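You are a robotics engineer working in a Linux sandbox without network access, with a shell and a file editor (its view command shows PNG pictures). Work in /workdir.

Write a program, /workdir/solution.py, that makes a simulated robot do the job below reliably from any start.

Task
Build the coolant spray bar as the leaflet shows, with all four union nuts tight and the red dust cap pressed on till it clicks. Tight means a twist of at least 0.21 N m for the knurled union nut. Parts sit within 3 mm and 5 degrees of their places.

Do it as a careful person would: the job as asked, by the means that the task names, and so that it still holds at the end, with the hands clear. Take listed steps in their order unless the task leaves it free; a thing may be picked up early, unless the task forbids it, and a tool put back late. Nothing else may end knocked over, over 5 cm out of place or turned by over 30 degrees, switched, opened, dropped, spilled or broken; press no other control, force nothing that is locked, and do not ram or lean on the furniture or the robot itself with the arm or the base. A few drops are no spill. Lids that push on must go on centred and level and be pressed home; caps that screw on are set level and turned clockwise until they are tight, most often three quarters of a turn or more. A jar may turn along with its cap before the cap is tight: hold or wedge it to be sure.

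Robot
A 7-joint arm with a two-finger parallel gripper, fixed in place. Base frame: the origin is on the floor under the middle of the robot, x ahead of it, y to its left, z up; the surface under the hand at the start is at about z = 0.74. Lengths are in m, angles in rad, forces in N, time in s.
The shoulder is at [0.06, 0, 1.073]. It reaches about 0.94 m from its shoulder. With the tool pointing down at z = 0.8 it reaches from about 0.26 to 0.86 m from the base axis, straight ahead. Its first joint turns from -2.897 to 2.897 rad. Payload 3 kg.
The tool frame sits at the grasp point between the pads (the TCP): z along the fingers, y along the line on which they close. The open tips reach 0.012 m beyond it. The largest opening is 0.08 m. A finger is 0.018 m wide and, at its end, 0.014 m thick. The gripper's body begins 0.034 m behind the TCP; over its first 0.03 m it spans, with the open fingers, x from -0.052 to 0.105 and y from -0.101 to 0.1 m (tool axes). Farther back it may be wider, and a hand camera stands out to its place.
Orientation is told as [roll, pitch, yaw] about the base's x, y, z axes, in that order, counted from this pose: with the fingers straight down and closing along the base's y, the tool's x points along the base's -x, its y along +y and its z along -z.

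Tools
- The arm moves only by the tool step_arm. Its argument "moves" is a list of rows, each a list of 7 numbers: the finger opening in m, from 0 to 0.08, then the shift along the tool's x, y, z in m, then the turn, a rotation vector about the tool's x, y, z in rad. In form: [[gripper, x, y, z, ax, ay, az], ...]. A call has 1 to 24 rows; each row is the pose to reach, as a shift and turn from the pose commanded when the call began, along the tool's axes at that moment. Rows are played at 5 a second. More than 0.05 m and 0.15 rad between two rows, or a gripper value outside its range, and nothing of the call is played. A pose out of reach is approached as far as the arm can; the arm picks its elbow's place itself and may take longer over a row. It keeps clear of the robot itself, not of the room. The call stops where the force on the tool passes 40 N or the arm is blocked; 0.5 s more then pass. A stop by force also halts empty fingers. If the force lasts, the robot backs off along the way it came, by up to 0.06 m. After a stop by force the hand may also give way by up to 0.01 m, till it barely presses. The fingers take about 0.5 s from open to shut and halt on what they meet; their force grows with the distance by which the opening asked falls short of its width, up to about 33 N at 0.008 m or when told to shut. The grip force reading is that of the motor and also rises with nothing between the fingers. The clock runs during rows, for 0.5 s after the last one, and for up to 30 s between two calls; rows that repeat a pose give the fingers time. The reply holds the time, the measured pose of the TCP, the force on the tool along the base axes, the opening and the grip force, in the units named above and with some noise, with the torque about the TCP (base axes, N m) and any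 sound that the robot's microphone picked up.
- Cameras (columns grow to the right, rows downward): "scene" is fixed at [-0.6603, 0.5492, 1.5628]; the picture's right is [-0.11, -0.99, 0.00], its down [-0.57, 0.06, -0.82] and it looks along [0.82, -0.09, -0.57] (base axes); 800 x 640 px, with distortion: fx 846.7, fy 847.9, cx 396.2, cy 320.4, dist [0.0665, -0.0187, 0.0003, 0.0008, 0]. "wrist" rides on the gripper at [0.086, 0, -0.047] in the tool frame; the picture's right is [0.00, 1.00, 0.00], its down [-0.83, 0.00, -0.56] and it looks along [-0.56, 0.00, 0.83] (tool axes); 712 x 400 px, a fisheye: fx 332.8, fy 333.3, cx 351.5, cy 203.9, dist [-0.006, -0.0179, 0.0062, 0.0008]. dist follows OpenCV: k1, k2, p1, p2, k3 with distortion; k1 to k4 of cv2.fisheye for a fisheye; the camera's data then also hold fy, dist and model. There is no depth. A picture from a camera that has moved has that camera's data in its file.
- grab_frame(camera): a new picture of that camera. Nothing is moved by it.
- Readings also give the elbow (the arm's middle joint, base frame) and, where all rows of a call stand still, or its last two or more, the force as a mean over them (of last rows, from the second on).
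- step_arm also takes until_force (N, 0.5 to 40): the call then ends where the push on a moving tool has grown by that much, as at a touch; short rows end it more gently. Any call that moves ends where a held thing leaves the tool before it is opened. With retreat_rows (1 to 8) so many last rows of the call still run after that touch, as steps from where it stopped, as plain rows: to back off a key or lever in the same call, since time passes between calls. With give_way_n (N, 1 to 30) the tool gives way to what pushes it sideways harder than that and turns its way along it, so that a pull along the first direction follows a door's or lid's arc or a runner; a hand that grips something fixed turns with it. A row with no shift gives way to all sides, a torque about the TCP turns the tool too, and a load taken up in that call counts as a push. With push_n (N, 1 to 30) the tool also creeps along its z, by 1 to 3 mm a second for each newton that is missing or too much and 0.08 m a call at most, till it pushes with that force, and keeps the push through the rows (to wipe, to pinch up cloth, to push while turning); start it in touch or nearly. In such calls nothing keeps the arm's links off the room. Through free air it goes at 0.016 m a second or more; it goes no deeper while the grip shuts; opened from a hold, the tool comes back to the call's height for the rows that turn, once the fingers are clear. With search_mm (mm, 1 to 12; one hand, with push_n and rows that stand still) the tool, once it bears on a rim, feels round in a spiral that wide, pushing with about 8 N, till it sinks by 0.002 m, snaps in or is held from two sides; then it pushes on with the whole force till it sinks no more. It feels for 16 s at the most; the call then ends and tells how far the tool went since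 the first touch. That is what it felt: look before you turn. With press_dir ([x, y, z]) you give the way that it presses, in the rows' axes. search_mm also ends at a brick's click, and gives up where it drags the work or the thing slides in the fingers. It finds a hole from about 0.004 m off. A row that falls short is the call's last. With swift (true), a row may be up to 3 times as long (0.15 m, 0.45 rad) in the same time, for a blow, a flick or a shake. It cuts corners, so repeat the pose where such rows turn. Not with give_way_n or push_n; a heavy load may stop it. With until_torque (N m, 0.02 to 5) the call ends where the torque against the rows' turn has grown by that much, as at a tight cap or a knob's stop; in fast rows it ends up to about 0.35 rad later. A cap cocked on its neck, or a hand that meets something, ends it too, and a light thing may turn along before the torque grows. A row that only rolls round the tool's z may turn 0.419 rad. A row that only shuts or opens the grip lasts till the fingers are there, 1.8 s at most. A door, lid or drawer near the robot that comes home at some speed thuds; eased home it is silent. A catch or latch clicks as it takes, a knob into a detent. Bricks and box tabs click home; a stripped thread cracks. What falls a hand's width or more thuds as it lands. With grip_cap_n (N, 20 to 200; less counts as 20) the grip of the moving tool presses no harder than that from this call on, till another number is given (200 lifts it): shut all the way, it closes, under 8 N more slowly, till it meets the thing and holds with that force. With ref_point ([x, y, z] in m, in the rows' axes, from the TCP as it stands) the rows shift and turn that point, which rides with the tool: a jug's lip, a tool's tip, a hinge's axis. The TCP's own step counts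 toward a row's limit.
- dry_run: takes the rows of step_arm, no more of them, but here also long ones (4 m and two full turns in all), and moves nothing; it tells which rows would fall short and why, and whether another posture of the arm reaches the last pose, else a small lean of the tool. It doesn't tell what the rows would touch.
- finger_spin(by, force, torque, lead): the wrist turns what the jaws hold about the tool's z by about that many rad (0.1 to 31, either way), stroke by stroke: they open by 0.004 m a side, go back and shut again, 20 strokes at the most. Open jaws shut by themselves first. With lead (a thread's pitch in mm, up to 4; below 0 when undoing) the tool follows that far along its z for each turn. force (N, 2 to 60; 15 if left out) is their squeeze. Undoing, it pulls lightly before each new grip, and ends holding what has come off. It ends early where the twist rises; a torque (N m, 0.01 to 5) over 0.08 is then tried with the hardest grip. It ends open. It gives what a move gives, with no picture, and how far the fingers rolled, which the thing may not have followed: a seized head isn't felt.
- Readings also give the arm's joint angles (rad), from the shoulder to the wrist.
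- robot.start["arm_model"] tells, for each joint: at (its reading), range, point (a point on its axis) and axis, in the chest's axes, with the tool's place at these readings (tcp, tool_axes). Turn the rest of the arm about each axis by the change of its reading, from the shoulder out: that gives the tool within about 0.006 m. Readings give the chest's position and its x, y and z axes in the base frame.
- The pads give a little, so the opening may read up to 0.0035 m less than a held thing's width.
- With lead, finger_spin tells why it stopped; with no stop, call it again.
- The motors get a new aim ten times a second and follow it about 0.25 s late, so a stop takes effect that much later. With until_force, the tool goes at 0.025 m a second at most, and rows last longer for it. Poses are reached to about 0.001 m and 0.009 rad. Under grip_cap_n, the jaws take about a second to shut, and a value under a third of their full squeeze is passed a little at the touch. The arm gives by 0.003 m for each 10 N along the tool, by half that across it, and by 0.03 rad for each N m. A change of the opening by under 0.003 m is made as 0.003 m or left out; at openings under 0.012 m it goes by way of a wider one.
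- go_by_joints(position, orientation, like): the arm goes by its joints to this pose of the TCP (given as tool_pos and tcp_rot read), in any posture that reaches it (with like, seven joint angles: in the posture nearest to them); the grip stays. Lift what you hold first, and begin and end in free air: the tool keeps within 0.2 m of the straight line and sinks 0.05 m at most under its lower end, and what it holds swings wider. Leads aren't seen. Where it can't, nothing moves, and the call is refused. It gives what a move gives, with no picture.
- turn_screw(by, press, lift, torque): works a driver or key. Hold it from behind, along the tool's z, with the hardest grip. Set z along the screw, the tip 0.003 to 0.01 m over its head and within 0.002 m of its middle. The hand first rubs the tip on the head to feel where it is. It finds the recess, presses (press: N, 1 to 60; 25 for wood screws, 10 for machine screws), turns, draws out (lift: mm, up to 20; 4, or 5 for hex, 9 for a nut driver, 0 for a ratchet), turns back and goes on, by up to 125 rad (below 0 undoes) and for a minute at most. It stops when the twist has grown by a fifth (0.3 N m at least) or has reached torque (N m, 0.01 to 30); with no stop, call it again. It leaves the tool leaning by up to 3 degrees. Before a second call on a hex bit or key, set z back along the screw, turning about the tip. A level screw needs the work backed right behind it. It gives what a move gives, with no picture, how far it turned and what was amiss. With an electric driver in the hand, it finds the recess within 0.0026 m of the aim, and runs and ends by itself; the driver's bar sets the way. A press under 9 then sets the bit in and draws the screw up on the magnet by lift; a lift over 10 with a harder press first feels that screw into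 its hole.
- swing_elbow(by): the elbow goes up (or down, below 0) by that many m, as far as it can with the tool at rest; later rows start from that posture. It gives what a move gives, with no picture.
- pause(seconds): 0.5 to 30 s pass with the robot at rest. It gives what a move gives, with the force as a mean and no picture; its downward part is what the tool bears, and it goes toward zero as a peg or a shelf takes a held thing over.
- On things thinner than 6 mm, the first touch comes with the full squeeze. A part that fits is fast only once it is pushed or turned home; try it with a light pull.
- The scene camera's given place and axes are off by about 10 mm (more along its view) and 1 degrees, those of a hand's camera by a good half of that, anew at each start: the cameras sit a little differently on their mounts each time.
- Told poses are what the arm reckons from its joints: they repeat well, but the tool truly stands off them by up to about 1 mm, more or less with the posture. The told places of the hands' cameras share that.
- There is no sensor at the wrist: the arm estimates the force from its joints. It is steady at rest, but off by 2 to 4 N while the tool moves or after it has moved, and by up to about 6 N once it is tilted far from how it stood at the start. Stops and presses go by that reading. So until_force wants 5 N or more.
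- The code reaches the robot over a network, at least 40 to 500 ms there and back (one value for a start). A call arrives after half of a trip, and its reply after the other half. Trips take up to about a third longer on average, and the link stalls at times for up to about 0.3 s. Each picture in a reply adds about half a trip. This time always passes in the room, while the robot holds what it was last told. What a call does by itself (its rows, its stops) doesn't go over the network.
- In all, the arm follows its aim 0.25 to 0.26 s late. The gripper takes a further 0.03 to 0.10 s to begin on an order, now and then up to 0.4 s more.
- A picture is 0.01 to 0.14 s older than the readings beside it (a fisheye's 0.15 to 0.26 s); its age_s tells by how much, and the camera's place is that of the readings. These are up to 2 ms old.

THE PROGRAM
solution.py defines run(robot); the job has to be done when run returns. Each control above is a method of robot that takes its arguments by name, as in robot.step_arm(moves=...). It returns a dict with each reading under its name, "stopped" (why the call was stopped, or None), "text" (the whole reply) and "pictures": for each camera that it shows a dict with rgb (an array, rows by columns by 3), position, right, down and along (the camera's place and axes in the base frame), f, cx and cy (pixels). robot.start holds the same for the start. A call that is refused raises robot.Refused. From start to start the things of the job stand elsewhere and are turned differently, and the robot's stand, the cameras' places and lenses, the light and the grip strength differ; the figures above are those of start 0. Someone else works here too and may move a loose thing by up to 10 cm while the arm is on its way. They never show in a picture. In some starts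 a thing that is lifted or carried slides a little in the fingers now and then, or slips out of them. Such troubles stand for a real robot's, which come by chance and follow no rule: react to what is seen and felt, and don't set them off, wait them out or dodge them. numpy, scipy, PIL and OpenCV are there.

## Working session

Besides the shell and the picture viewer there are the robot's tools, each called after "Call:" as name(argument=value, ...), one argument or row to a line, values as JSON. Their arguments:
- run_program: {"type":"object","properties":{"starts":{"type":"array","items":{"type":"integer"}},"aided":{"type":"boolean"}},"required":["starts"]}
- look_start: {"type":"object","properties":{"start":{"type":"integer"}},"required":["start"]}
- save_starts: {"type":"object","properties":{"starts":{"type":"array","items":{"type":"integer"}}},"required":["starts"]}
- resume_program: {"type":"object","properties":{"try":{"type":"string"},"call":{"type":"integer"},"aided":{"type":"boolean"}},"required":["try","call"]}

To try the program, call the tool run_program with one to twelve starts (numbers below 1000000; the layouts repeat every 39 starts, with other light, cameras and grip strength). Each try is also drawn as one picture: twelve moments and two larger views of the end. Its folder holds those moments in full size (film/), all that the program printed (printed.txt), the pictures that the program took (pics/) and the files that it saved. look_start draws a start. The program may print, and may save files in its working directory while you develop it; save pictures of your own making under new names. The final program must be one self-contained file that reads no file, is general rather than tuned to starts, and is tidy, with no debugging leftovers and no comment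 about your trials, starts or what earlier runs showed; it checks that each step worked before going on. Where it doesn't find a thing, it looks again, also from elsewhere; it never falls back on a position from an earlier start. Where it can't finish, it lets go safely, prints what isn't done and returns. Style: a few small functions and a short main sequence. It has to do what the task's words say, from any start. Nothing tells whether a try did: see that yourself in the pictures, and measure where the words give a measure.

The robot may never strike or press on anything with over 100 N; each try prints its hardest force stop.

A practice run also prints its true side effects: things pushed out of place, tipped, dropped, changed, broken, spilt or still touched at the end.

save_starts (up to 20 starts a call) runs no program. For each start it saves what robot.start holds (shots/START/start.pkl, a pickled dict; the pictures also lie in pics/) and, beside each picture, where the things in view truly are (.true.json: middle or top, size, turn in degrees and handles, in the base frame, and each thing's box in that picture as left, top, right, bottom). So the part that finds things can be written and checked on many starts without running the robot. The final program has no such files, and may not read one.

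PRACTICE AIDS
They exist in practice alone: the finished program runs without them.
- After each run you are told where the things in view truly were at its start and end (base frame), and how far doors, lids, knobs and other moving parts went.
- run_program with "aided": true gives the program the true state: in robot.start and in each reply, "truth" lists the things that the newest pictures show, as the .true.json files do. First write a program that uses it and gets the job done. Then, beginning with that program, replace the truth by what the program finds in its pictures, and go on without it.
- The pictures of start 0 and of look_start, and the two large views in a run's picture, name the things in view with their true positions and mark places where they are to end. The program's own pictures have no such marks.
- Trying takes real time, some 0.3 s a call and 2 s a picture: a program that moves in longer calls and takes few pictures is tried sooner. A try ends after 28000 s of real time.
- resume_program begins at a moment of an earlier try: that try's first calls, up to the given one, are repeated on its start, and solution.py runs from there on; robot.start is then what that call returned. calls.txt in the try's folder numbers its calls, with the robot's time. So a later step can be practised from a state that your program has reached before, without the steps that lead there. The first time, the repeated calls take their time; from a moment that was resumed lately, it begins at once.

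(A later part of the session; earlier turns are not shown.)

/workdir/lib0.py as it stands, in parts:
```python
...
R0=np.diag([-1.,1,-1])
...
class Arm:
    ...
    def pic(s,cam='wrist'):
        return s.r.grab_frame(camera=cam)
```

View /workdir/tmp/c.png

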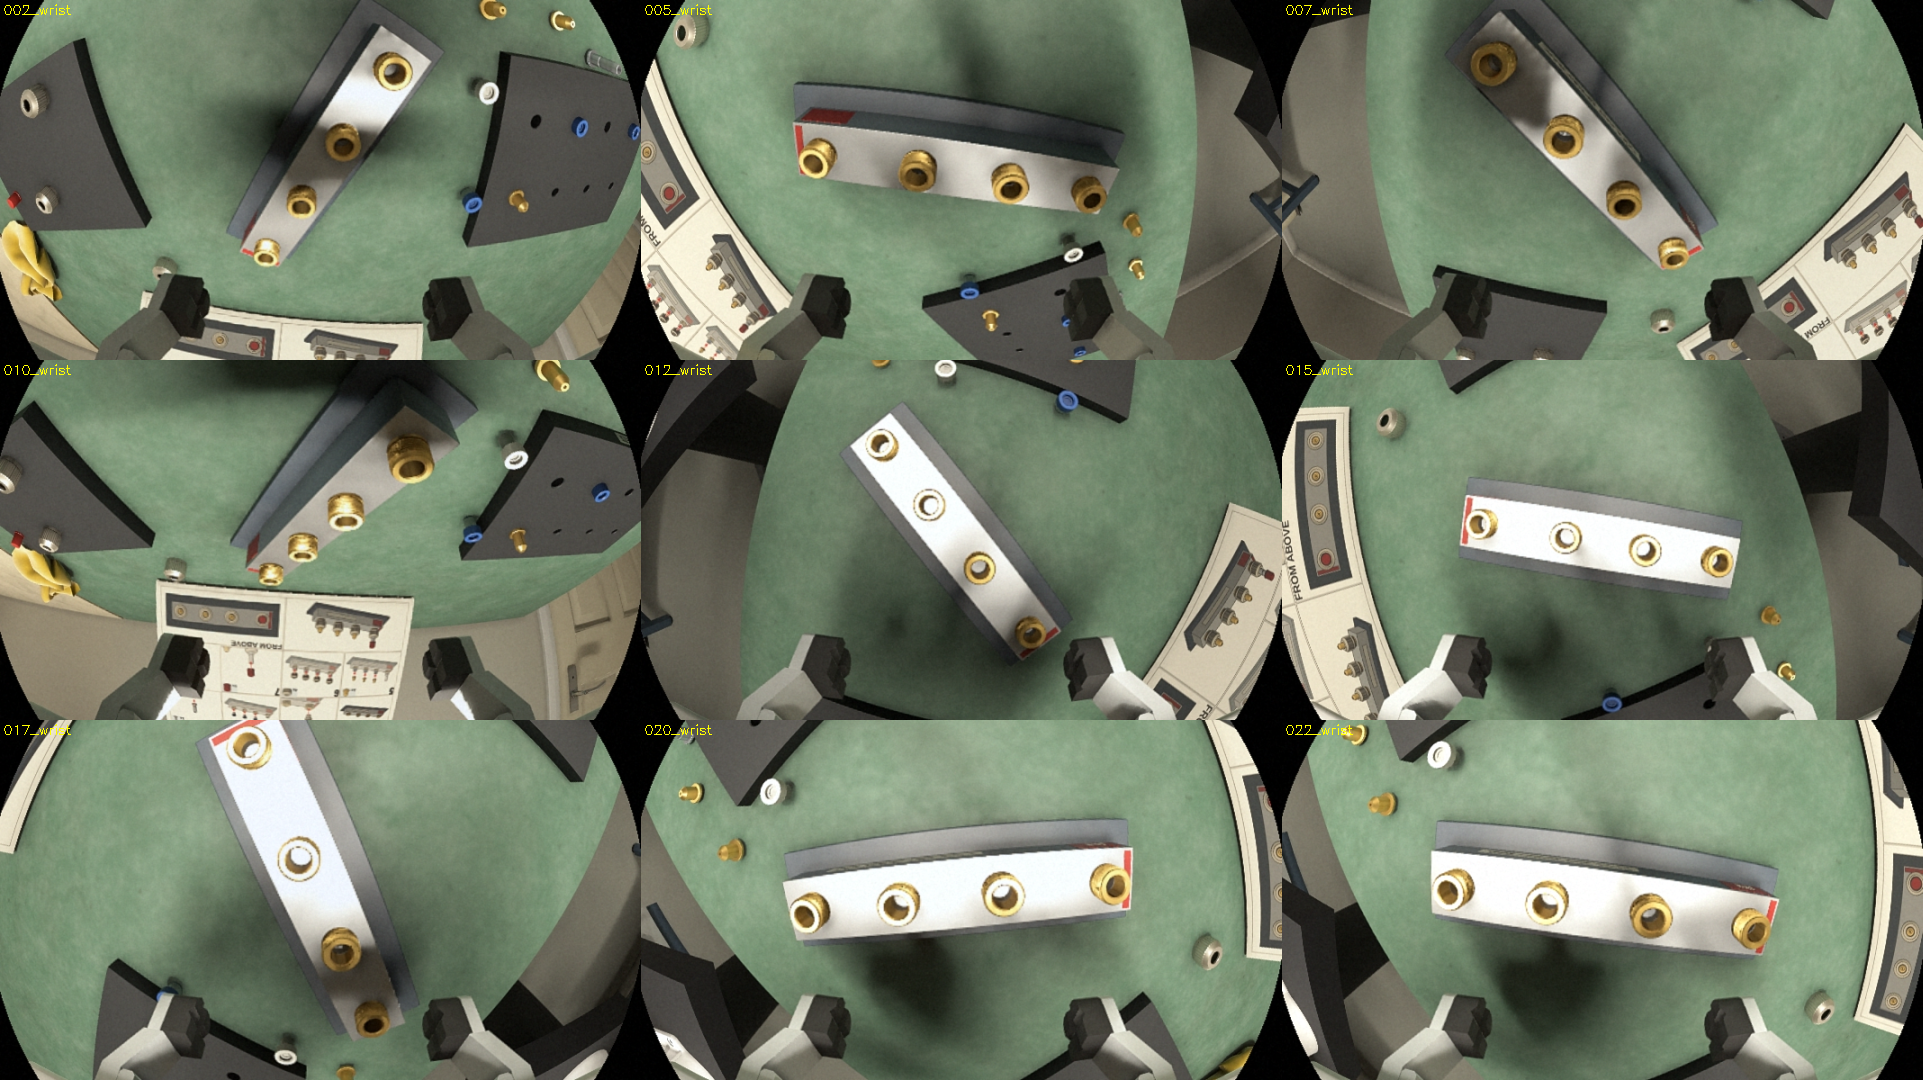

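View /workdir/tmp/d.png

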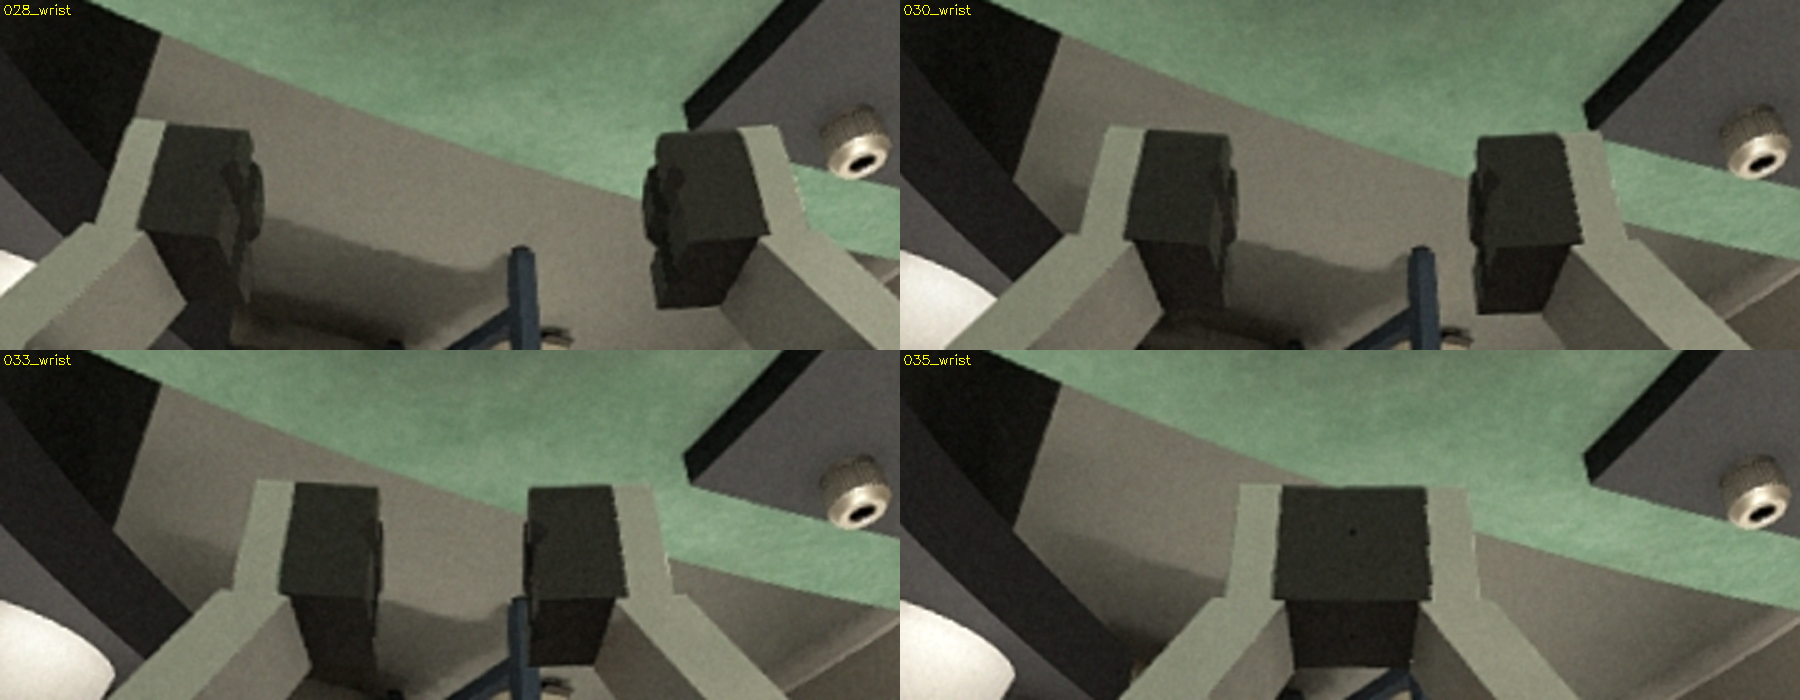

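```bash
cd /workdir; cat > vis0.py <<'E'
import numpy as np, cv2, pickle, json
from scipy.spatial.transform import Rotation as Rot
from scipy.ndimage import map_coordinates
def rv(v): return Rot.from_rotvec(v).as_matrix()
class View:
    def __init__(s,pic,mount=np.zeros(6)):
        s.pic=pic; s.rgb=pic['rgb']; s.img=s.rgb.astype(np.float32)
        A=np.array([pic['right'],pic['down'],pic['along']]).T
        U,_,Vt=np.linalg.svd(A); s.R0=U@Vt; s.p0=np.array(pic['position'])
        s.f=np.array([pic['f'],pic['fy']]); s.c=np.array([pic['cx'],pic['cy']]); s.k=np.array(pic['dist']); s.fish=pic['model']=='fisheye'
        s.set(mount)
    def set(s,m):
        s.p=s.p0+s.R0@m[:3]; s.R=s.R0@rv(m[3:]); return s
    def proj(s,X):
        q=(X-s.p)@s.R; r=np.hypot(q[...,0],q[...,1])+1e-12; k=s.k
        t=np.arctan2(r,q[...,2]); t2=t*t
        d=t*(1+t2*(k[0]+t2*(k[1]+t2*(k[2]+t2*k[3]))))
        return q[...,:2]*(d/r)[...,None]*s.f+s.c
    def ray(s,uv):
        m=(np.asarray(uv,float)-s.c)/s.f; d=np.linalg.norm(m,axis=-1)+1e-12; t=d.copy(); k=s.k
        for _ in range(8):
            t2=t*t; t=d/(1+t2*(k[0]+t2*(k[1]+t2*(k[2]+t2*k[3]))))
        return np.concatenate([m*(np.sin(t)/d)[...,None],np.cos(t)[...,None]],-1)@s.R.T
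    def plane(s,uv,z):
        r=s.ray(uv); return s.p+r*((z-s.p[2])/r[...,2])[...,None]
    def sample(s,uv):
        sh=uv.shape[:-1]; m=uv.reshape(sh[0],-1,2).astype(np.float32)
        return cv2.remap(s.img,m[...,0],m[...,1],cv2.INTER_CUBIC,borderMode=cv2.BORDER_REPLICATE).reshape(*sh,3)
def load(f):
    d=json.load(open(f[:-4]+'.json')); d['rgb']=cv2.imread(f)[...,::-1].copy(); return d
E
cat > tmp/ortho.py <<'E'
import sys; sys.path.insert(0,'.')
from vis0 import *
L=pickle.load(open('runs/005_start27/log.pkl','rb'))
c=np.array([0.479,0.362]); y=np.radians(-169); ex=np.array([np.cos(y),np.sin(y),0]); ey=np.array([-ex[1],ex[0],0])
out=[]
for i in (4,5,7,1):
    v=View(L[i]['pic'])
    a,b=np.meshgrid(np.arange(-.14,.14,.0002),np.arange(-.045,.045,.0002))
    X=np.array([*c,.792])+a[...,None]*ex+b[...,None]*ey
    im=np.clip(v.sample(v.proj(X)),0,255).astype(np.uint8).copy()
    for k in range(0,1400,50): cv2.line(im,(k,0),(k,12 if k!=700 else 450),(255,0,0),1)
    cv2.line(im,(0,225),(1400,225),(255,0,0),1)
    out.append(im)
cv2.imwrite('tmp/c.png',np.vstack(out)[...,::-1])
for l in L[:9]: print(l['last']['tool_pos'],l['pic']['position'],l['pic']['age_s'])
E
python3 tmp/ortho.py
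```

```text
[0.4593, 0.3447, 0.9109] [0.3936 0.2893 0.9583] 0.186
[0.4822, 0.3535, 0.8861] [0.5105 0.2733 0.9336] 0.208
[0.4713, 0.3659, 0.8861] [0.3951 0.4063 0.9333] 0.213
[0.4191, 0.3095, 0.8838] [0.3444 0.246  0.8841] 0.217
[0.5095, 0.3457, 0.9088] [0.4623 0.3704 0.9914] 0.215
[0.4683, 0.3937, 0.9091] [0.4851 0.3446 0.9914] 0.187
[0.4552, 0.3678, 0.8656] [0.5206 0.3529 0.9361] 0.19
[0.4812, 0.3369, 0.8653] [0.4748 0.4053 0.9358] 0.208
[0.4808, 0.3431, 0.8643] [0.4582 0.4082 0.9345] 0.212
```

View /workdir/tmp/c.png

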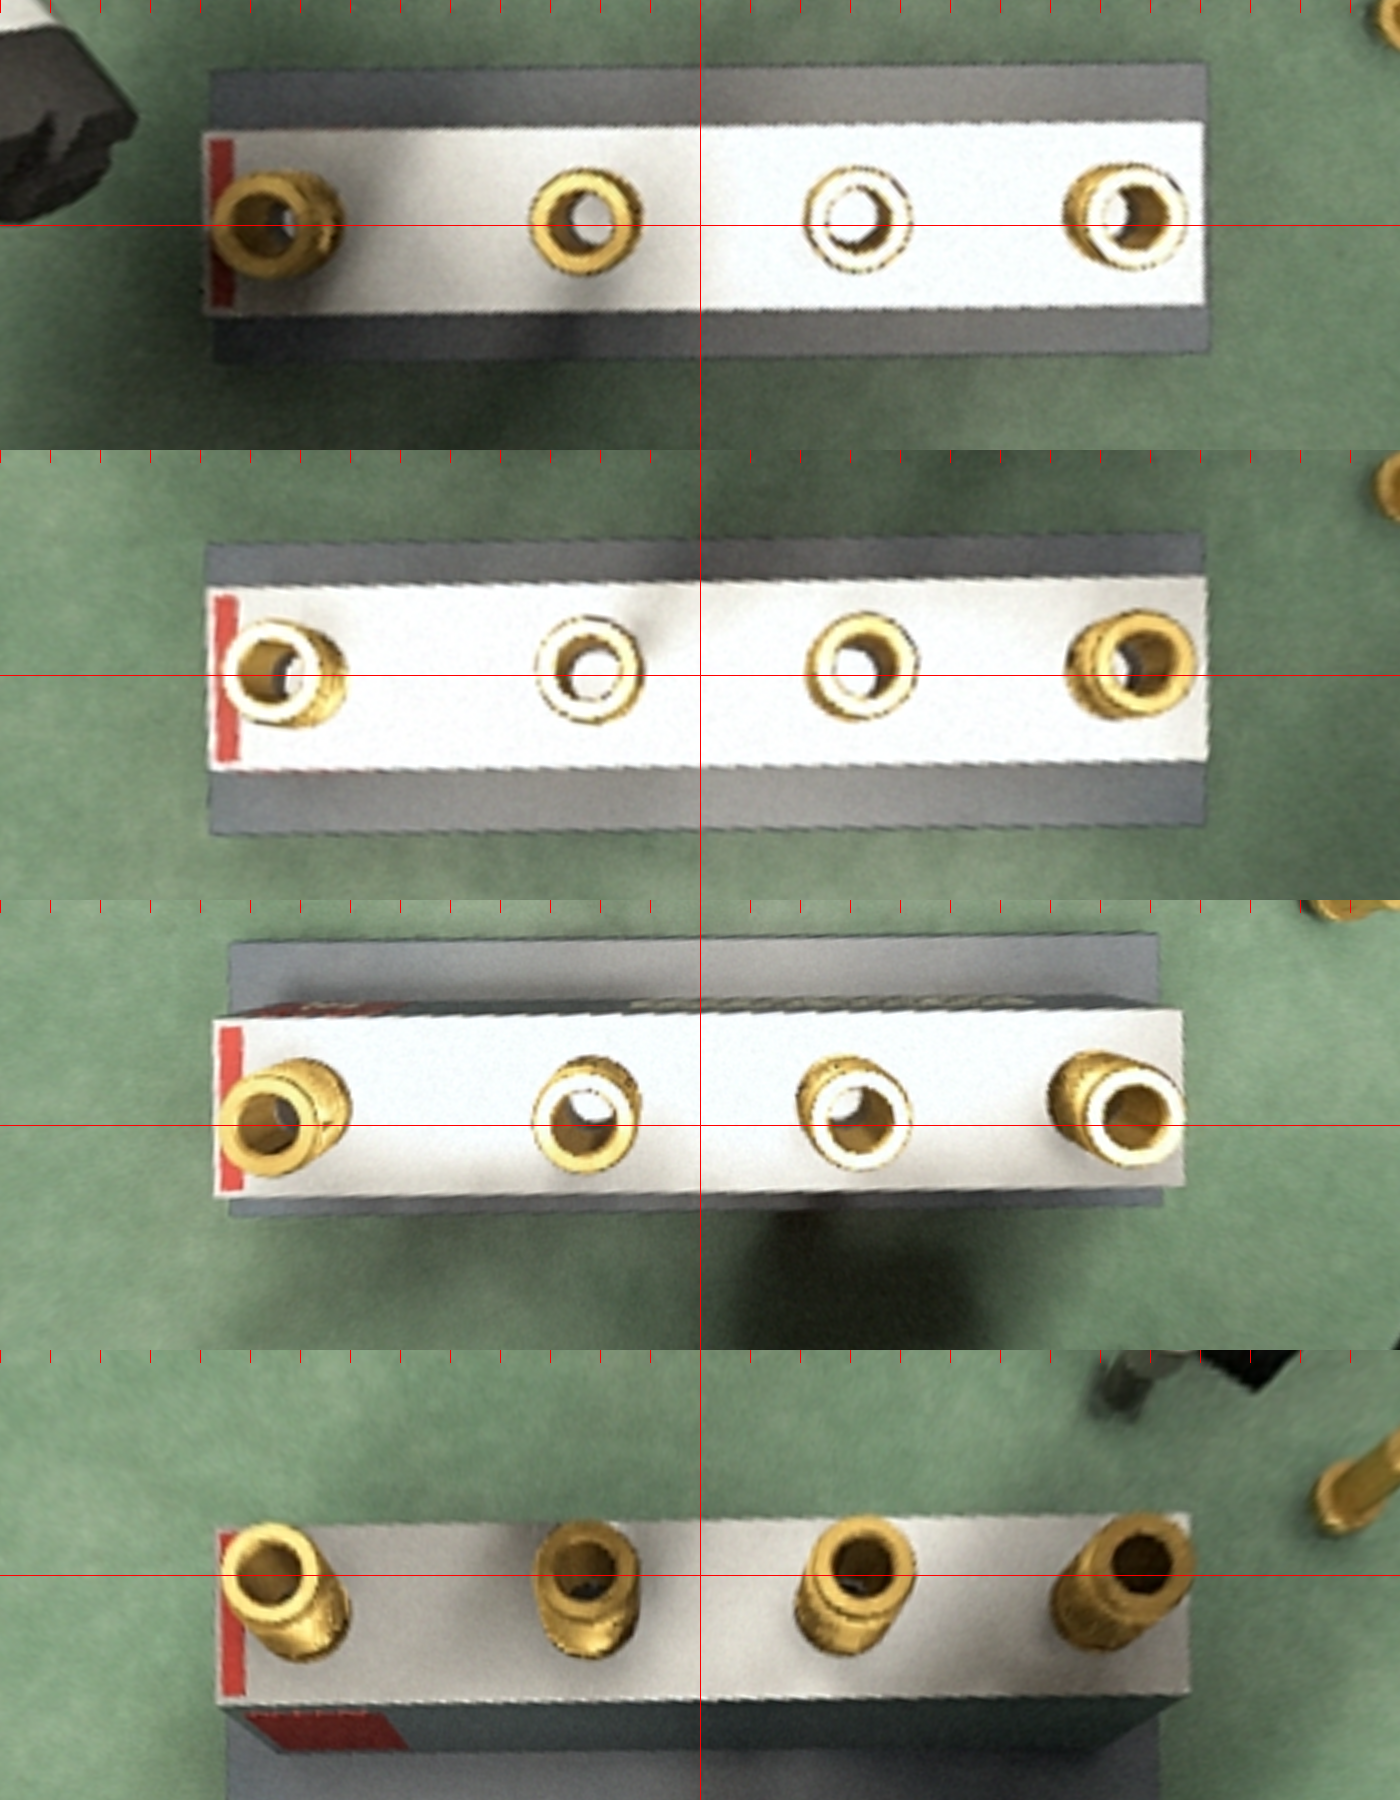

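```bash
cd /workdir; cat >> vis0.py <<'E'
from scipy.optimize import least_squares
def find_edges(v,X,T,L,step=.5):
    u=v.proj(X); t=v.proj(X+T*1e-4)-u; n=np.stack([-t[:,1],t[:,0]],1); n/=np.linalg.norm(n,axis=1,keepdims=True)+1e-12
    s=np.arange(-L-1,L+1.01,step)
    tt=np.stack([n[:,1],-n[:,0]],1)
    P=sum(v.sample(u[:,None]+n[:,None]*s[None,:,None]+tt[:,None]*o) for o in(-1,0,1))/3
    g=np.linalg.norm(P[:,2:]-P[:,:-2],axis=2); s=s[1:-1]
    pk=(g[:,1:-1]>=g[:,2:])&(g[:,1:-1]>g[:,:-2])
    sc=pk*np.sqrt(g[:,1:-1])*np.exp(-.5*(s[1:-1]/(L*.6))**2)
    j=sc.argmax(1)+1; i=np.arange(len(j)); a,b,c=g[i,j-1],g[i,j],g[i,j+1]
    off=s[j]+step*.5*(a-c)/np.minimum(a-2*b+c,-1e-6)
    ok=(sc.max(1)>0)&(b>4)&(u[:,0]>3)&(u[:,0]<708)&(u[:,1]>3)&(u[:,1]<396)
    return u+n*off[:,None],n,ok*np.minimum(1,b/15)
E
cat > tmp/bargeo.py <<'E'
import sys; sys.path.insert(0,'.')
from vis0 import *
np.set_printoptions(precision=4,suppress=True,linewidth=150)
names='x0 x1 x2 x3 zp ro ri bl bw bz pl pw pz'.split()
g0=np.array([-.087,-.023,.032,.087,.052,.0102,.0068,.108,.02,.038,.122,.036,.006])
def model(g):
    X=[];T=[];K=[]
    a=np.linspace(0,2*np.pi,32,endpoint=False); c=np.stack([np.cos(a),np.sin(a),0*a],1); t=np.stack([-np.sin(a),np.cos(a),0*a],1)
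    for x in g[:4]:
        for k,r in enumerate(g[5:7]): X.append(c*r+[x,0,g[4]]); T.append(t); K+=[k]*32
    for k,(l,w,z) in enumerate((g[7:10],g[10:13])):
        for sg in(-1,1):
            s=np.linspace(-.97,.97,40); X.append(np.stack([s*l,0*s+sg*w,0*s+z],1)); T.append(np.tile([1.,0,0],(40,1)))
            s=np.linspace(-.9,.9,12); X.append(np.stack([0*s+sg*l,s*w,0*s+z],1)); T.append(np.tile([0,1.,0],(12,1))); K+=[2+k]*52
    return np.vstack(X),np.vstack(T),np.array(K)
def visible(X,C,g):
    d=C-X; d/=np.linalg.norm(d,axis=1,keepdims=True)
    Q=X[:,None]+d[:,None]*np.arange(.001,.09,.001)[None,:,None]
    b=(abs(Q[...,0])<g[7]+.0005)&(abs(Q[...,1])<g[8]+.0005)&(Q[...,2]<g[9])
    for x in g[:4]: b|=(np.hypot(Q[...,0]-x,Q[...,1])<.0115)&(Q[...,2]<g[4])
    return ~b.any(1)
def place(X,b,tr=1): return X@rv([0,0,b[2]]).T+tr*np.array([b[0],b[1],.74])
for run,b0 in(('005_start27',[.479,.362,np.radians(-169)]),('005_start15',[.47,.378,np.radians(-80)])):
    V=[View(l['pic']) for l in pickle.load(open(f'runs/{run}/log.pkl','rb'))[:9]]
    p=np.r_[b0,np.zeros(6),g0]
    for it,L in enumerate((14,10,6,4,3,3,2,2)):
        obs=[]
        X,T,K=model(p[9:])
        for v in V:
            v.set(p[3:9]); C=(v.p-[p[0],p[1],.74])@rv([0,0,p[2]])
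            u,n,w=find_edges(v,place(X,p),place(T,p,0),L); obs.append((u,n,w*visible(X,C,p[9:])))
        def res(q):
            X=place(model(q[9:])[0],q)
            return np.concatenate([((v.set(q[3:9]).proj(X)-u)*n).sum(1)*w for v,(u,n,w) in zip(V,obs)]+[(q[9:]-g0)*(1e5 if it<2 else 10),[(q[13]-.052)*1e5,(q[9]+q[12])*1e5*0]])
        p=least_squares(res,p,loss='soft_l1',f_scale=L/6,x_scale=1e-3).x
    r=res(p); print(run,'pose',p[:2],np.degrees(p[2]),'mount',p[3:9],'med',np.median(abs(r[r!=0])))
    print({k:round(x*1000,2) for k,x in zip(names,p[9:])})
    X=model(p[9:])[0]
    for v,(u,n,w) in zip(V,obs):
        rr=lambda d:((v.proj(place(X,p[:3]+[d[0],d[1],d[3]])+[0,0,d[2]])-u)*n).sum(1)*w
        print('  view shift mm',least_squares(rr,np.zeros(4),loss='soft_l1',f_scale=.3,x_scale=1e-3).x*1000)
    ims=[]
    for v,(u,n,w) in list(zip(V,obs))[:4]:
        im=cv2.resize(v.rgb,None,fx=2,fy=2)
        for q in v.proj(place(X,p))[w>0]: cv2.circle(im,tuple(np.int32((q+.25)*2*16)),16,(255,0,255),-1,16,4)
        ims.append(im[:600,250:1150])
    cv2.imwrite('tmp/c.png',np.vstack([np.hstack(ims[:2]),np.hstack(ims[2:])])[...,::-1])
E
time python3 tmp/bargeo.py
```

```text
005_start27 pose [0.4781 0.3628] -168.98590339509008 mount [ 0.0005  0.0003 -0.0014  0.0049 -0.0041 -0.0105] med 0.31761617327744024
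{'x0': np.float64(-87.84), 'x1': np.float64(-23.92), 'x2': np.float64(31.93), 'x3': np.float64(87.88), 'zp': np.float64(52.0), 'ro': np.float64(9.82), 'ri': np.float64(6.65), 'bl': np.float64(107.75), 'bw': np.float64(19.81), 'bz': np.float64(37.67), 'pl': np.float64(121.54), 'pw': np.float64(35.2), 'pz': np.float64(8.95)}
  view shift mm [-0.2075  0.1429 -0.2067 -0.5597]
  view shift mm [ 0.213  -0.0349  0.2343 -0.1308]
  view shift mm [ 0.189  -0.0561  0.0271  2.3142]
  view shift mm [ 0.0341 -0.2621 -0.0023 -3.2359]
  view shift mm [ 0.0726 -0.0448 -0.0838 -0.0341]
  view shift mm [-0.0494 -0.0214 -0.0516 -0.4738]
  view shift mm [-0.1559 -0.0682  0.184  -0.261 ]
  view shift mm [ 0.1303  0.2397 -0.1429  0.0877]
  view shift mm [-0.0851 -0.1561 -0.0555  0.1067]
005_start15 pose [0.4699 0.3783] -80.38353597807117 mount [ 0.0004  0.0018 -0.0005  0.0073  0.0015 -0.0006] med 0.3263912448225659
{'x0': np.float64(-88.71), 'x1': np.float64(-23.93), 'x2': np.float64(32.56), 'x3': np.float64(89.15), 'zp': np.float64(52.0), 'ro': np.float64(10.0), 'ri': np.float64(6.64), 'bl': np.float64(109.11), 'bw': np.float64(20.08), 'bz': np.float64(37.4), 'pl': np.float64(122.73), 'pw': np.float64(35.65), 'pz': np.float64(8.18)}
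  view shift mm [-0.0393  0.4713 -0.321   1.066 ]
  view shift mm [ 0.2312 -0.1246  0.1166 -1.6518]
  view shift mm [ 0.092   0.1688 -0.0446  0.4081]
  view shift mm [ 0.2624  0.0238 -0.2043  0.2066]
  view shift mm [ 0.0503 -0.0268 -0.0668  1.1528]
  view shift mm [ 0.0339  0.0446 -0.2669 -0.7738]
  view shift mm [ 0.0349 -0.1553  0.3455 -0.5414]
  view shift mm [ 0.12    0.0976  0.2203 -1.4328]
  view shift mm [-0.4574 -0.1615 -0.0377 -0.5948]
real	0m3.256s
user	0m5.565s
sys	0m0.199s
```

View /workdir/tmp/c.png

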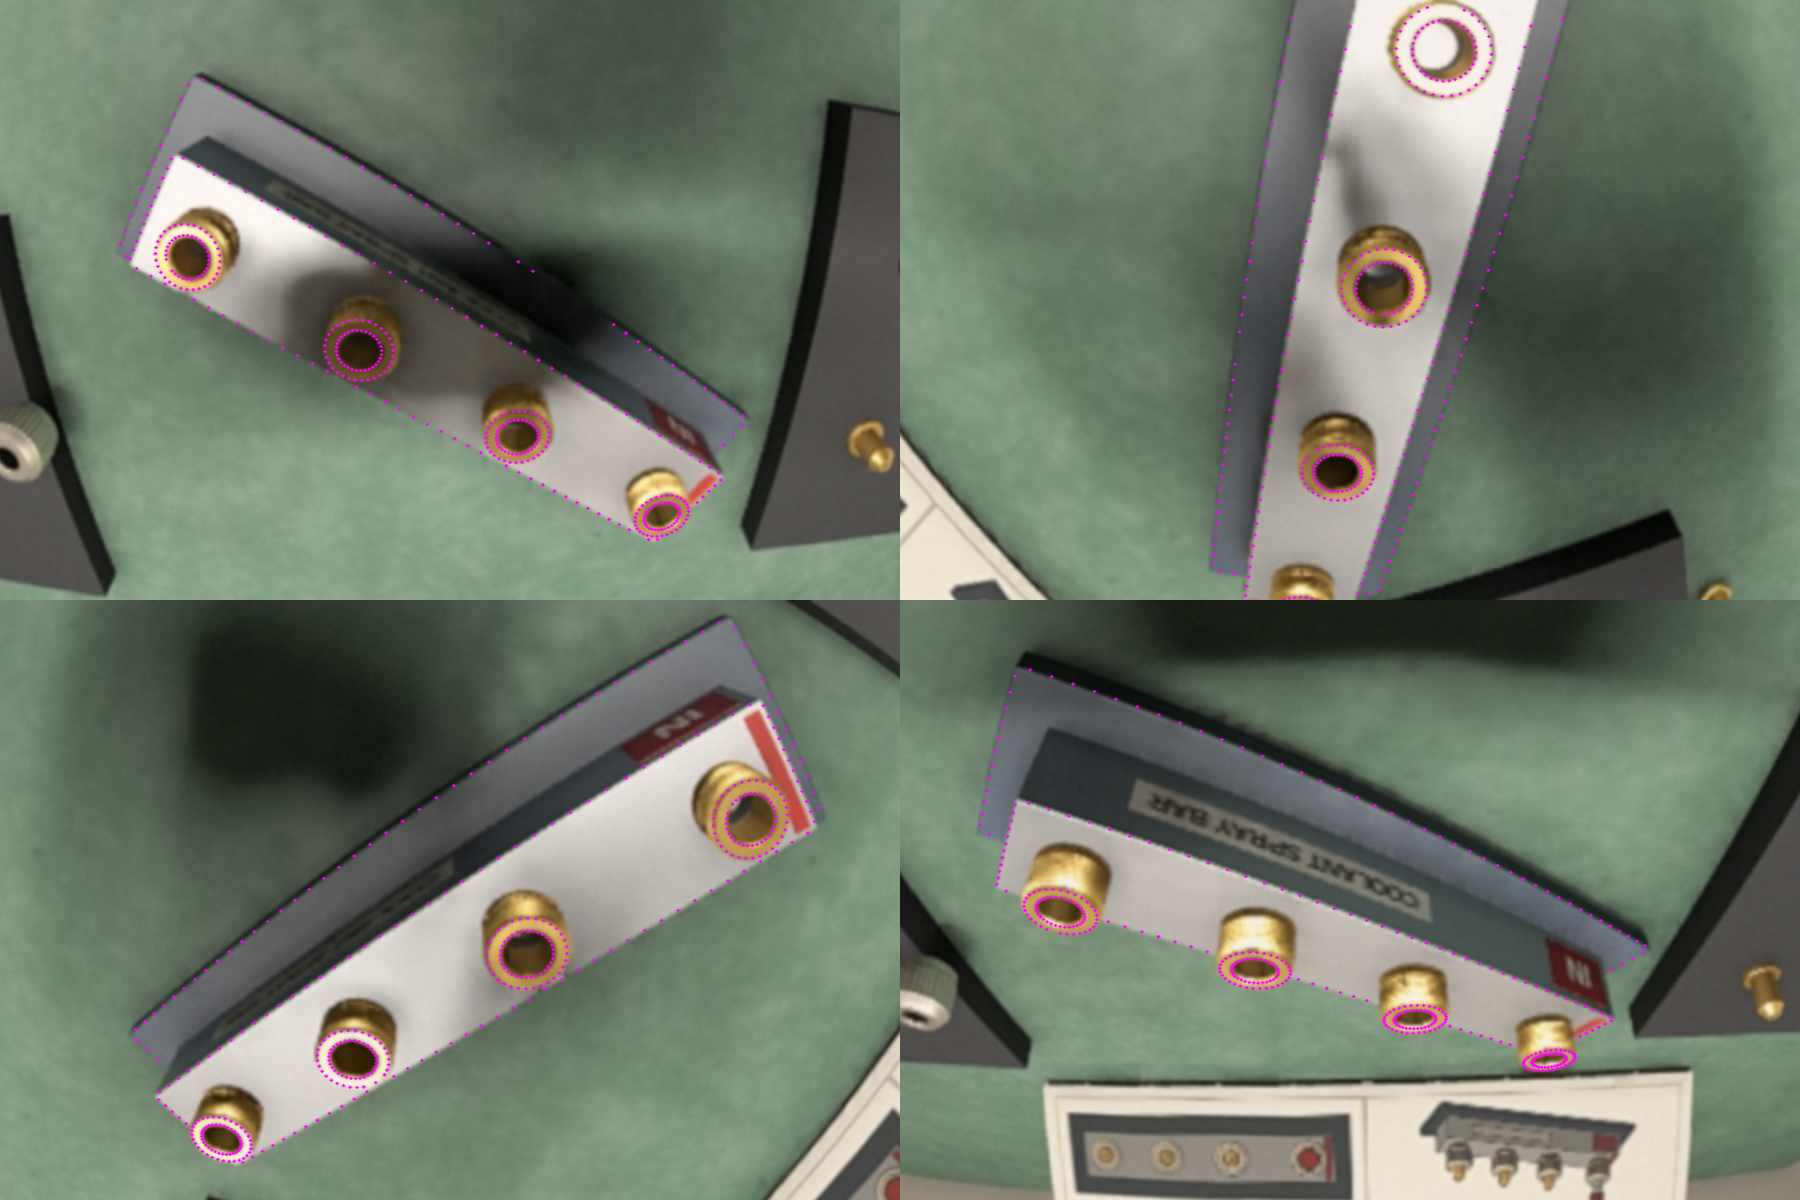

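```bash
cd /workdir; cat > tmp/bargeo2.py <<'E'
exec(open('tmp/bargeo.py').read().split("for run,b0")[0])
g0=np.array([-.088,-.024,.032,.088,.052,.0099,.00665,.108,.02,.038,.122,.036,.008])
X,T,K=model(g0)
for run,b0 in(('005_start27',[.479,.362,np.radians(-169)]),('005_start15',[.47,.378,np.radians(-80)])):
  Lg=pickle.load(open(f'runs/{run}/log.pkl','rb'))[:9]
  for free in ([0,0,0,0,0],[1,0,0,0,0],[0,0,0,1,0],[1,0,0,1,0],[1,1,1,1,0],[1,1,1,1,1]):
    V=[View(l['pic']) for l in Lg]; f0=V[0].f.copy(); c0=V[0].c.copy(); k0=V[0].k.copy()
    p=np.r_[b0,np.zeros(6),np.zeros(5)]
    def S(v,q): v.f=f0*(1+q[9]); v.c=c0+q[10:12]*333; v.k=k0+[q[13],0,0,0]; return v.set(q[3:9])
    for it,L in enumerate((14,10,6,4,3,3,2,2)):
        obs=[]
        for v in V:
            S(v,p); C=(v.p-[p[0],p[1],.74])@rv([0,0,p[2]])
            u,n,w=find_edges(v,place(X,p)+[0,0,p[12]],place(T,p,0),L); obs.append((u,n,w*visible(X,C,g0)))
        def res(q):
            Y=place(X,q)+[0,0,q[12]]
            return np.concatenate([((S(v,q).proj(Y)-u)*n).sum(1)*w for v,(u,n,w) in zip(V,obs)]+[q[9:]*np.where(free,1,1e6)])
        p=least_squares(res,p,loss='soft_l1',f_scale=L/6,x_scale=1e-3).x
    r=res(p); print(run,'pose',p[:2],np.degrees(p[2]).round(2),'mount',p[3:9]*1000,'f,cx,cy,z,k',p[9:]*1000,'med %.3f'%np.median(abs(r[r!=0])))
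E
time python3 tmp/bargeo2.py
```

```text
005_start27 pose [0.4781 0.3628] -168.95 mount [  0.4377   0.3889  -2.0593   4.8582  -3.9977 -10.7601] f,cx,cy,z,k [-0. -0.  0. -0. -0.] med 0.422
005_start27 pose [0.4781 0.3628] -168.83 mount [  0.273    0.3667  -0.3413   4.9278  -3.1035 -12.8564] f,cx,cy,z,k [-8.6226 -0.      0.      0.      0.    ] med 0.422
005_start27 pose [0.4781 0.3628] -168.93 mount [  0.4243   0.3568  -2.0127   4.801   -3.9087 -11.1086] f,cx,cy,z,k [-0.     -0.      0.     -0.0544 -0.    ] med 0.422
005_start27 pose [0.4781 0.3628] -168.84 mount [  0.283    0.3749  -0.3302   4.9491  -3.1508 -12.6249] f,cx,cy,z,k [-8.7394 -0.      0.      0.0122  0.    ] med 0.420
005_start27 pose [0.4781 0.3628] -168.83 mount [  0.2501   0.4113  -0.3617   3.4078  -4.5436 -12.7529] f,cx,cy,z,k [-8.6807 -1.5381  1.6318  0.0219  0.    ] med 0.419
005_start27 pose [0.4781 0.3628] -168.88 mount [  0.1779   0.5603  -0.5396   2.657   -6.2704 -11.8834] f,cx,cy,z,k [-9.7061 -3.6293  3.076   0.0382  7.0264] med 0.416
005_start15 pose [0.47   0.3781] -80.41 mount [ 0.4825  2.2513  0.8479  9.4711  0.6184 -0.4483] f,cx,cy,z,k [-0. -0.  0. -0.  0.] med 0.441
005_start15 pose [0.47   0.3781] -80.38 mount [ 0.4093  2.1028  3.2206  8.993   1.1446 -1.009 ] f,cx,cy,z,k [-12.0562  -0.       0.      -0.       0.    ] med 0.438
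005_start15 pose [0.47   0.3781] -80.37 mount [ 0.4223  2.1409  1.0317  9.3528  0.9796 -1.2141] f,cx,cy,z,k [-0.     -0.      0.     -0.2269  0.    ] med 0.436
005_start15 pose [0.47   0.3781] -80.34 mount [ 0.3513  2.0064  3.418   8.8586  1.5077 -1.5741] f,cx,cy,z,k [-12.3108  -0.       0.      -0.1812   0.    ] med 0.438
005_start15 pose [0.47   0.3781] -80.36 mount [ 0.3288  2.05    3.279   4.216  -5.5318 -1.542 ] f,cx,cy,z,k [-11.5728  -6.9099   4.7405  -0.1902   0.    ] med 0.436
005_start15 pose [0.47   0.3781] -80.36 mount [ 0.2709  2.1954  3.1692 12.8035 -7.3688 -1.3431] f,cx,cy,z,k [-14.9908  -9.0299  -2.8876  -0.157   16.9402] med 0.443
real	0m8.296s
user	0m15.975s
sys	0m0.162s
```

```bash
cd /workdir; cat > tmp/bargeo3.py <<'E'
exec(open('tmp/bargeo.py').read().split("for run,b0")[0])
g0=np.array([-.088,-.024,.032,.088,.052,.0099,.00665,.108,.02,.038,.122,.036,.008])
X,T,K=model(g0)
for run,b0 in(('005_start27',[.479,.362,np.radians(-169)]),('005_start15',[.47,.378,np.radians(-80)])):
  Lg=pickle.load(open(f'runs/{run}/log.pkl','rb'))[:9]
  for free in ([0,0,0,0,0],[1,0,0,0,0]):
    V=[View(l['pic']) for l in Lg]; f0=V[0].f.copy(); c0=V[0].c.copy(); k0=V[0].k.copy()
    p=np.r_[b0,np.zeros(6),np.zeros(5)]
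    def S(v,q): v.f=f0*(1+q[9]); v.c=c0+q[10:12]*333; v.k=k0+[q[13],0,0,0]; return v.set(q[3:9])
    for it,L in enumerate((14,10,6,4,3,3,2,2)):
        obs=[]
        for v in V:
            S(v,p); C=(v.p-[p[0],p[1],.74])@rv([0,0,p[2]])
            u,n,w=find_edges(v,place(X,p)+[0,0,p[12]],place(T,p,0),L); obs.append((u,n,w*visible(X,C,g0)*((K<3)|(it<3))))
        def res(q):
            Y=place(X,q)+[0,0,q[12]]
            return np.concatenate([((S(v,q).proj(Y)-u)*n).sum(1)*w for v,(u,n,w) in zip(V,obs)]+[q[9:]*np.where(free,1,1e6)])
        p=least_squares(res,p,loss='soft_l1',f_scale=L/6,x_scale=1e-3).x
    r=res(p); print(run,'pose',p[:2],np.degrees(p[2]).round(2),'mount',p[3:9]*1000,'f,cx,cy,z,k',p[9:]*1000,'med %.3f'%np.median(abs(r[r!=0])))
    r=r[:-5].reshape(9,-1); 
    for k in range(3): 
        x=r[:,K==k]; print('   class',k,[round(float(np.median(abs(y[y!=0]))),2) for y in x])
    sp=[]
    for v,(u,n,w) in zip(V,obs):
        S(v,p); Y=v.plane(u,.792); Z=(Y-[p[0],p[1],.74])@rv([0,0,p[2]])
        row=[]
        for j in range(4):
          for k in (1,):
            s=slice(64*j+32*k,64*j+32*k+32); m=w[s]>.3
            if m.sum()<20: row.append(' '*18); continue
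            q=least_squares(lambda q:np.hypot(*(Z[s][m,:2]*1000-q[:2]).T)-q[2],[g0[j]*1000,0,7],loss='soft_l1',f_scale=.1).x
            row.append('%6.2f %5.2f %5.2f'%(q[0]-g0[j]*1000,q[1],q[2]))
        print('    ',' | '.join(row))
E
time python3 tmp/bargeo3.py
```

```text
005_start27 pose [0.4781 0.3628] -169.1 mount [ 0.511   0.2173 -1.9569  3.926  -4.3265 -8.4164] f,cx,cy,z,k [-0. -0. -0. -0. -0.] med 0.373
   class 0 [0.35, 0.39, 0.59, 0.21, 0.24, 0.19, 0.51, 0.45, 0.4]
   class 1 [0.43, 0.57, 0.65, 0.4, 0.37, 0.34, 0.59, 0.46, 0.42]
   class 2 [0.23, 0.22, 0.24, 0.42, 0.2, 0.25, 0.37, 0.56, 0.35]
       0.50 -0.15  6.38 |   0.44 -0.04  6.66 |   0.37  0.04  6.35 |   0.34 -0.12  6.80
      -0.51 -0.10  6.78 |  -0.59  0.04  6.48 |  -0.12 -0.08  6.56 |  -0.46  0.27  6.02
       0.22 -0.28  6.18 |  -0.10 -0.16  6.43 |  -0.25  0.07  6.76 |  -0.18 -0.23  6.23
       1.56  0.83  5.85 |   0.54  0.46  6.14 |  -0.04  0.11  6.66 |  -0.00 -0.04  6.81
      -0.07 -0.11  6.64 |  -0.01  0.01  6.82 |  -0.21  0.05  6.79 |  -0.19  0.13  6.74
       0.01 -0.08  6.68 |   0.17  0.03  6.80 |  -0.09 -0.01  6.81 |   0.27 -0.12  6.84
      -0.11 -0.05  6.61 |   0.15  0.06  6.85 |  -0.08  0.37  6.36 |   0.07 -0.01  6.12
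       0.19 -0.59  6.32 |  -0.25 -0.26  6.74 |   0.04  0.02  6.67 |  -0.07 -0.17  6.73
       0.26 -0.38  6.44 |  -0.06 -0.09  6.59 |   0.14  0.10  6.83 |   0.30  0.21  6.68
005_start27 pose [0.4781 0.3628] -169.06 mount [ 0.4378  0.2145 -1.0261  3.9931 -3.9544 -8.9408] f,cx,cy,z,k [-4.7307 -0.     -0.     -0.     -0.    ] med 0.369
   class 0 [0.37, 0.37, 0.56, 0.27, 0.21, 0.19, 0.54, 0.45, 0.4]
   class 1 [0.43, 0.57, 0.64, 0.4, 0.37, 0.34, 0.55, 0.46, 0.43]
   class 2 [0.18, 0.18, 0.24, 0.42, 0.2, 0.25, 0.39, 0.54, 0.37]
       0.39 -0.16  6.41 |   0.45 -0.04  6.66 |   0.39  0.05  6.34 |   0.33 -0.11  6.80
      -0.51 -0.09  6.78 |  -0.57  0.03  6.49 |  -0.18 -0.03  6.52 |  -0.44  0.29  6.03
       0.36 -0.23  6.07 |  -0.03 -0.16  6.40 |  -0.26  0.07  6.75 |  -0.25 -0.22  6.22
       1.44  0.81  5.88 |   0.54  0.46  6.15 |  -0.02  0.12  6.65 |  -0.06 -0.03  6.81
      -0.15 -0.14  6.64 |  -0.00  0.00  6.82 |  -0.19  0.04  6.79 |  -0.13  0.12  6.76
      -0.02 -0.06  6.69 |   0.17  0.05  6.80 |  -0.06  0.01  6.82 |   0.36 -0.11  6.86
      -0.03 -0.05  6.62 |   0.18  0.07  6.85 |  -0.11  0.36  6.35 |   0.08 -0.01  6.13
       0.23 -0.60  6.32 |  -0.21 -0.26  6.73 |  -0.00 -0.00  6.65 |  -0.09 -0.18  6.73
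       0.19 -0.35  6.50 |  -0.01 -0.09  6.58 |   0.12  0.08  6.82 |   0.26  0.20  6.68
005_start15 pose [0.47   0.3781] -80.39 mount [ 0.4064  1.8095  1.0871  6.9503  1.0525 -0.6154] f,cx,cy,z,k [-0. -0.  0. -0.  0.] med 0.393
   class 0 [0.46, 0.44, 0.41, 0.36, 0.29, 0.41, 0.41, 0.34, 0.54]
   class 1 [0.77, 0.48, 0.45, 0.41, 0.31, 0.37, 0.45, 0.51, 0.75]
   class 2 [0.33, 0.63, 0.25, 0.42, 0.14, 0.28, 0.23, 0.37, 1.07]
       0.02 -0.55  5.98 |   0.00 -0.54  6.08 |  -0.58 -0.10  6.27 |  -0.66  0.00  6.52
       0.20  0.12  6.26 |   0.53  0.47  6.06 |   0.07  0.06  6.78 |   0.26  0.09  6.79
      -0.00  0.05  6.48 |  -0.25  0.25  6.65 |  -0.19  0.21  6.52 |  -0.09  0.09  6.35
      -0.95  1.66  7.84 |  -0.47  0.34  7.01 |  -0.05  0.50  6.96 |   0.11  0.33  6.91
      -0.30  0.02  6.58 |   0.30  0.01  6.78 |   0.12  0.08  6.73 |   0.20  0.29  6.52
       0.01  0.21  6.42 |  -0.05  0.02  6.89 |  -0.11 -0.04  6.66 |  -0.29 -0.05  6.67
       0.14  0.25  6.36 |   0.17 -0.13  6.81 |   0.09  0.01  6.81 |   0.23 -0.14  6.63
                        |  -0.16  0.20  6.73 |   0.09  0.21  6.73 |  -0.35  0.02  6.21
      -0.00 -0.41  6.55 |   0.12 -0.50  6.72 |  -0.20 -0.52  6.45 |  -0.52 -0.32  6.17
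005_start15 pose [0.47   0.3781] -80.37 mount [ 0.4078  1.7652  2.2422  6.8505  1.0905 -1.0139] f,cx,cy,z,k [-5.8108 -0.      0.     -0.      0.    ] med 0.393
   class 0 [0.47, 0.42, 0.4, 0.31, 0.31, 0.39, 0.42, 0.34, 0.59]
   class 1 [0.79, 0.46, 0.46, 0.4, 0.3, 0.38, 0.42, 0.47, 0.76]
   class 2 [0.38, 0.73, 0.2, 0.47, 0.19, 0.27, 0.26, 0.37, 1.05]
       0.23 -0.56  5.83 |   0.00 -0.56  6.08 |  -0.59 -0.10  6.28 |  -0.65 -0.00  6.53
       0.02  0.11  6.31 |   0.58  0.46  6.05 |   0.07  0.09  6.76 |   0.16  0.03  6.74
       0.04  0.08  6.51 |  -0.23  0.25  6.64 |  -0.21  0.21  6.52 |  -0.02  0.09  6.36
      -1.06  1.64  7.87 |  -0.46  0.29  7.00 |  -0.06  0.47  6.96 |   0.06  0.32  6.91
      -0.37  0.00  6.59 |   0.29  0.00  6.78 |   0.11  0.08  6.74 |   0.29  0.28  6.54
      -0.06  0.21  6.43 |  -0.03  0.02  6.89 |  -0.21 -0.02  6.72 |  -0.22 -0.05  6.67
       0.18  0.26  6.36 |   0.22 -0.11  6.79 |   0.03  0.03  6.80 |   0.21 -0.12  6.67
                        |  -0.13  0.21  6.72 |   0.03  0.22  6.71 |  -0.48  0.08  6.14
       0.12 -0.42  6.55 |   0.13 -0.51  6.70 |  -0.10 -0.53  6.57 |  -0.46 -0.31  6.21
real	0m3.702s
user	0m6.557s
sys	0m0.162s
```

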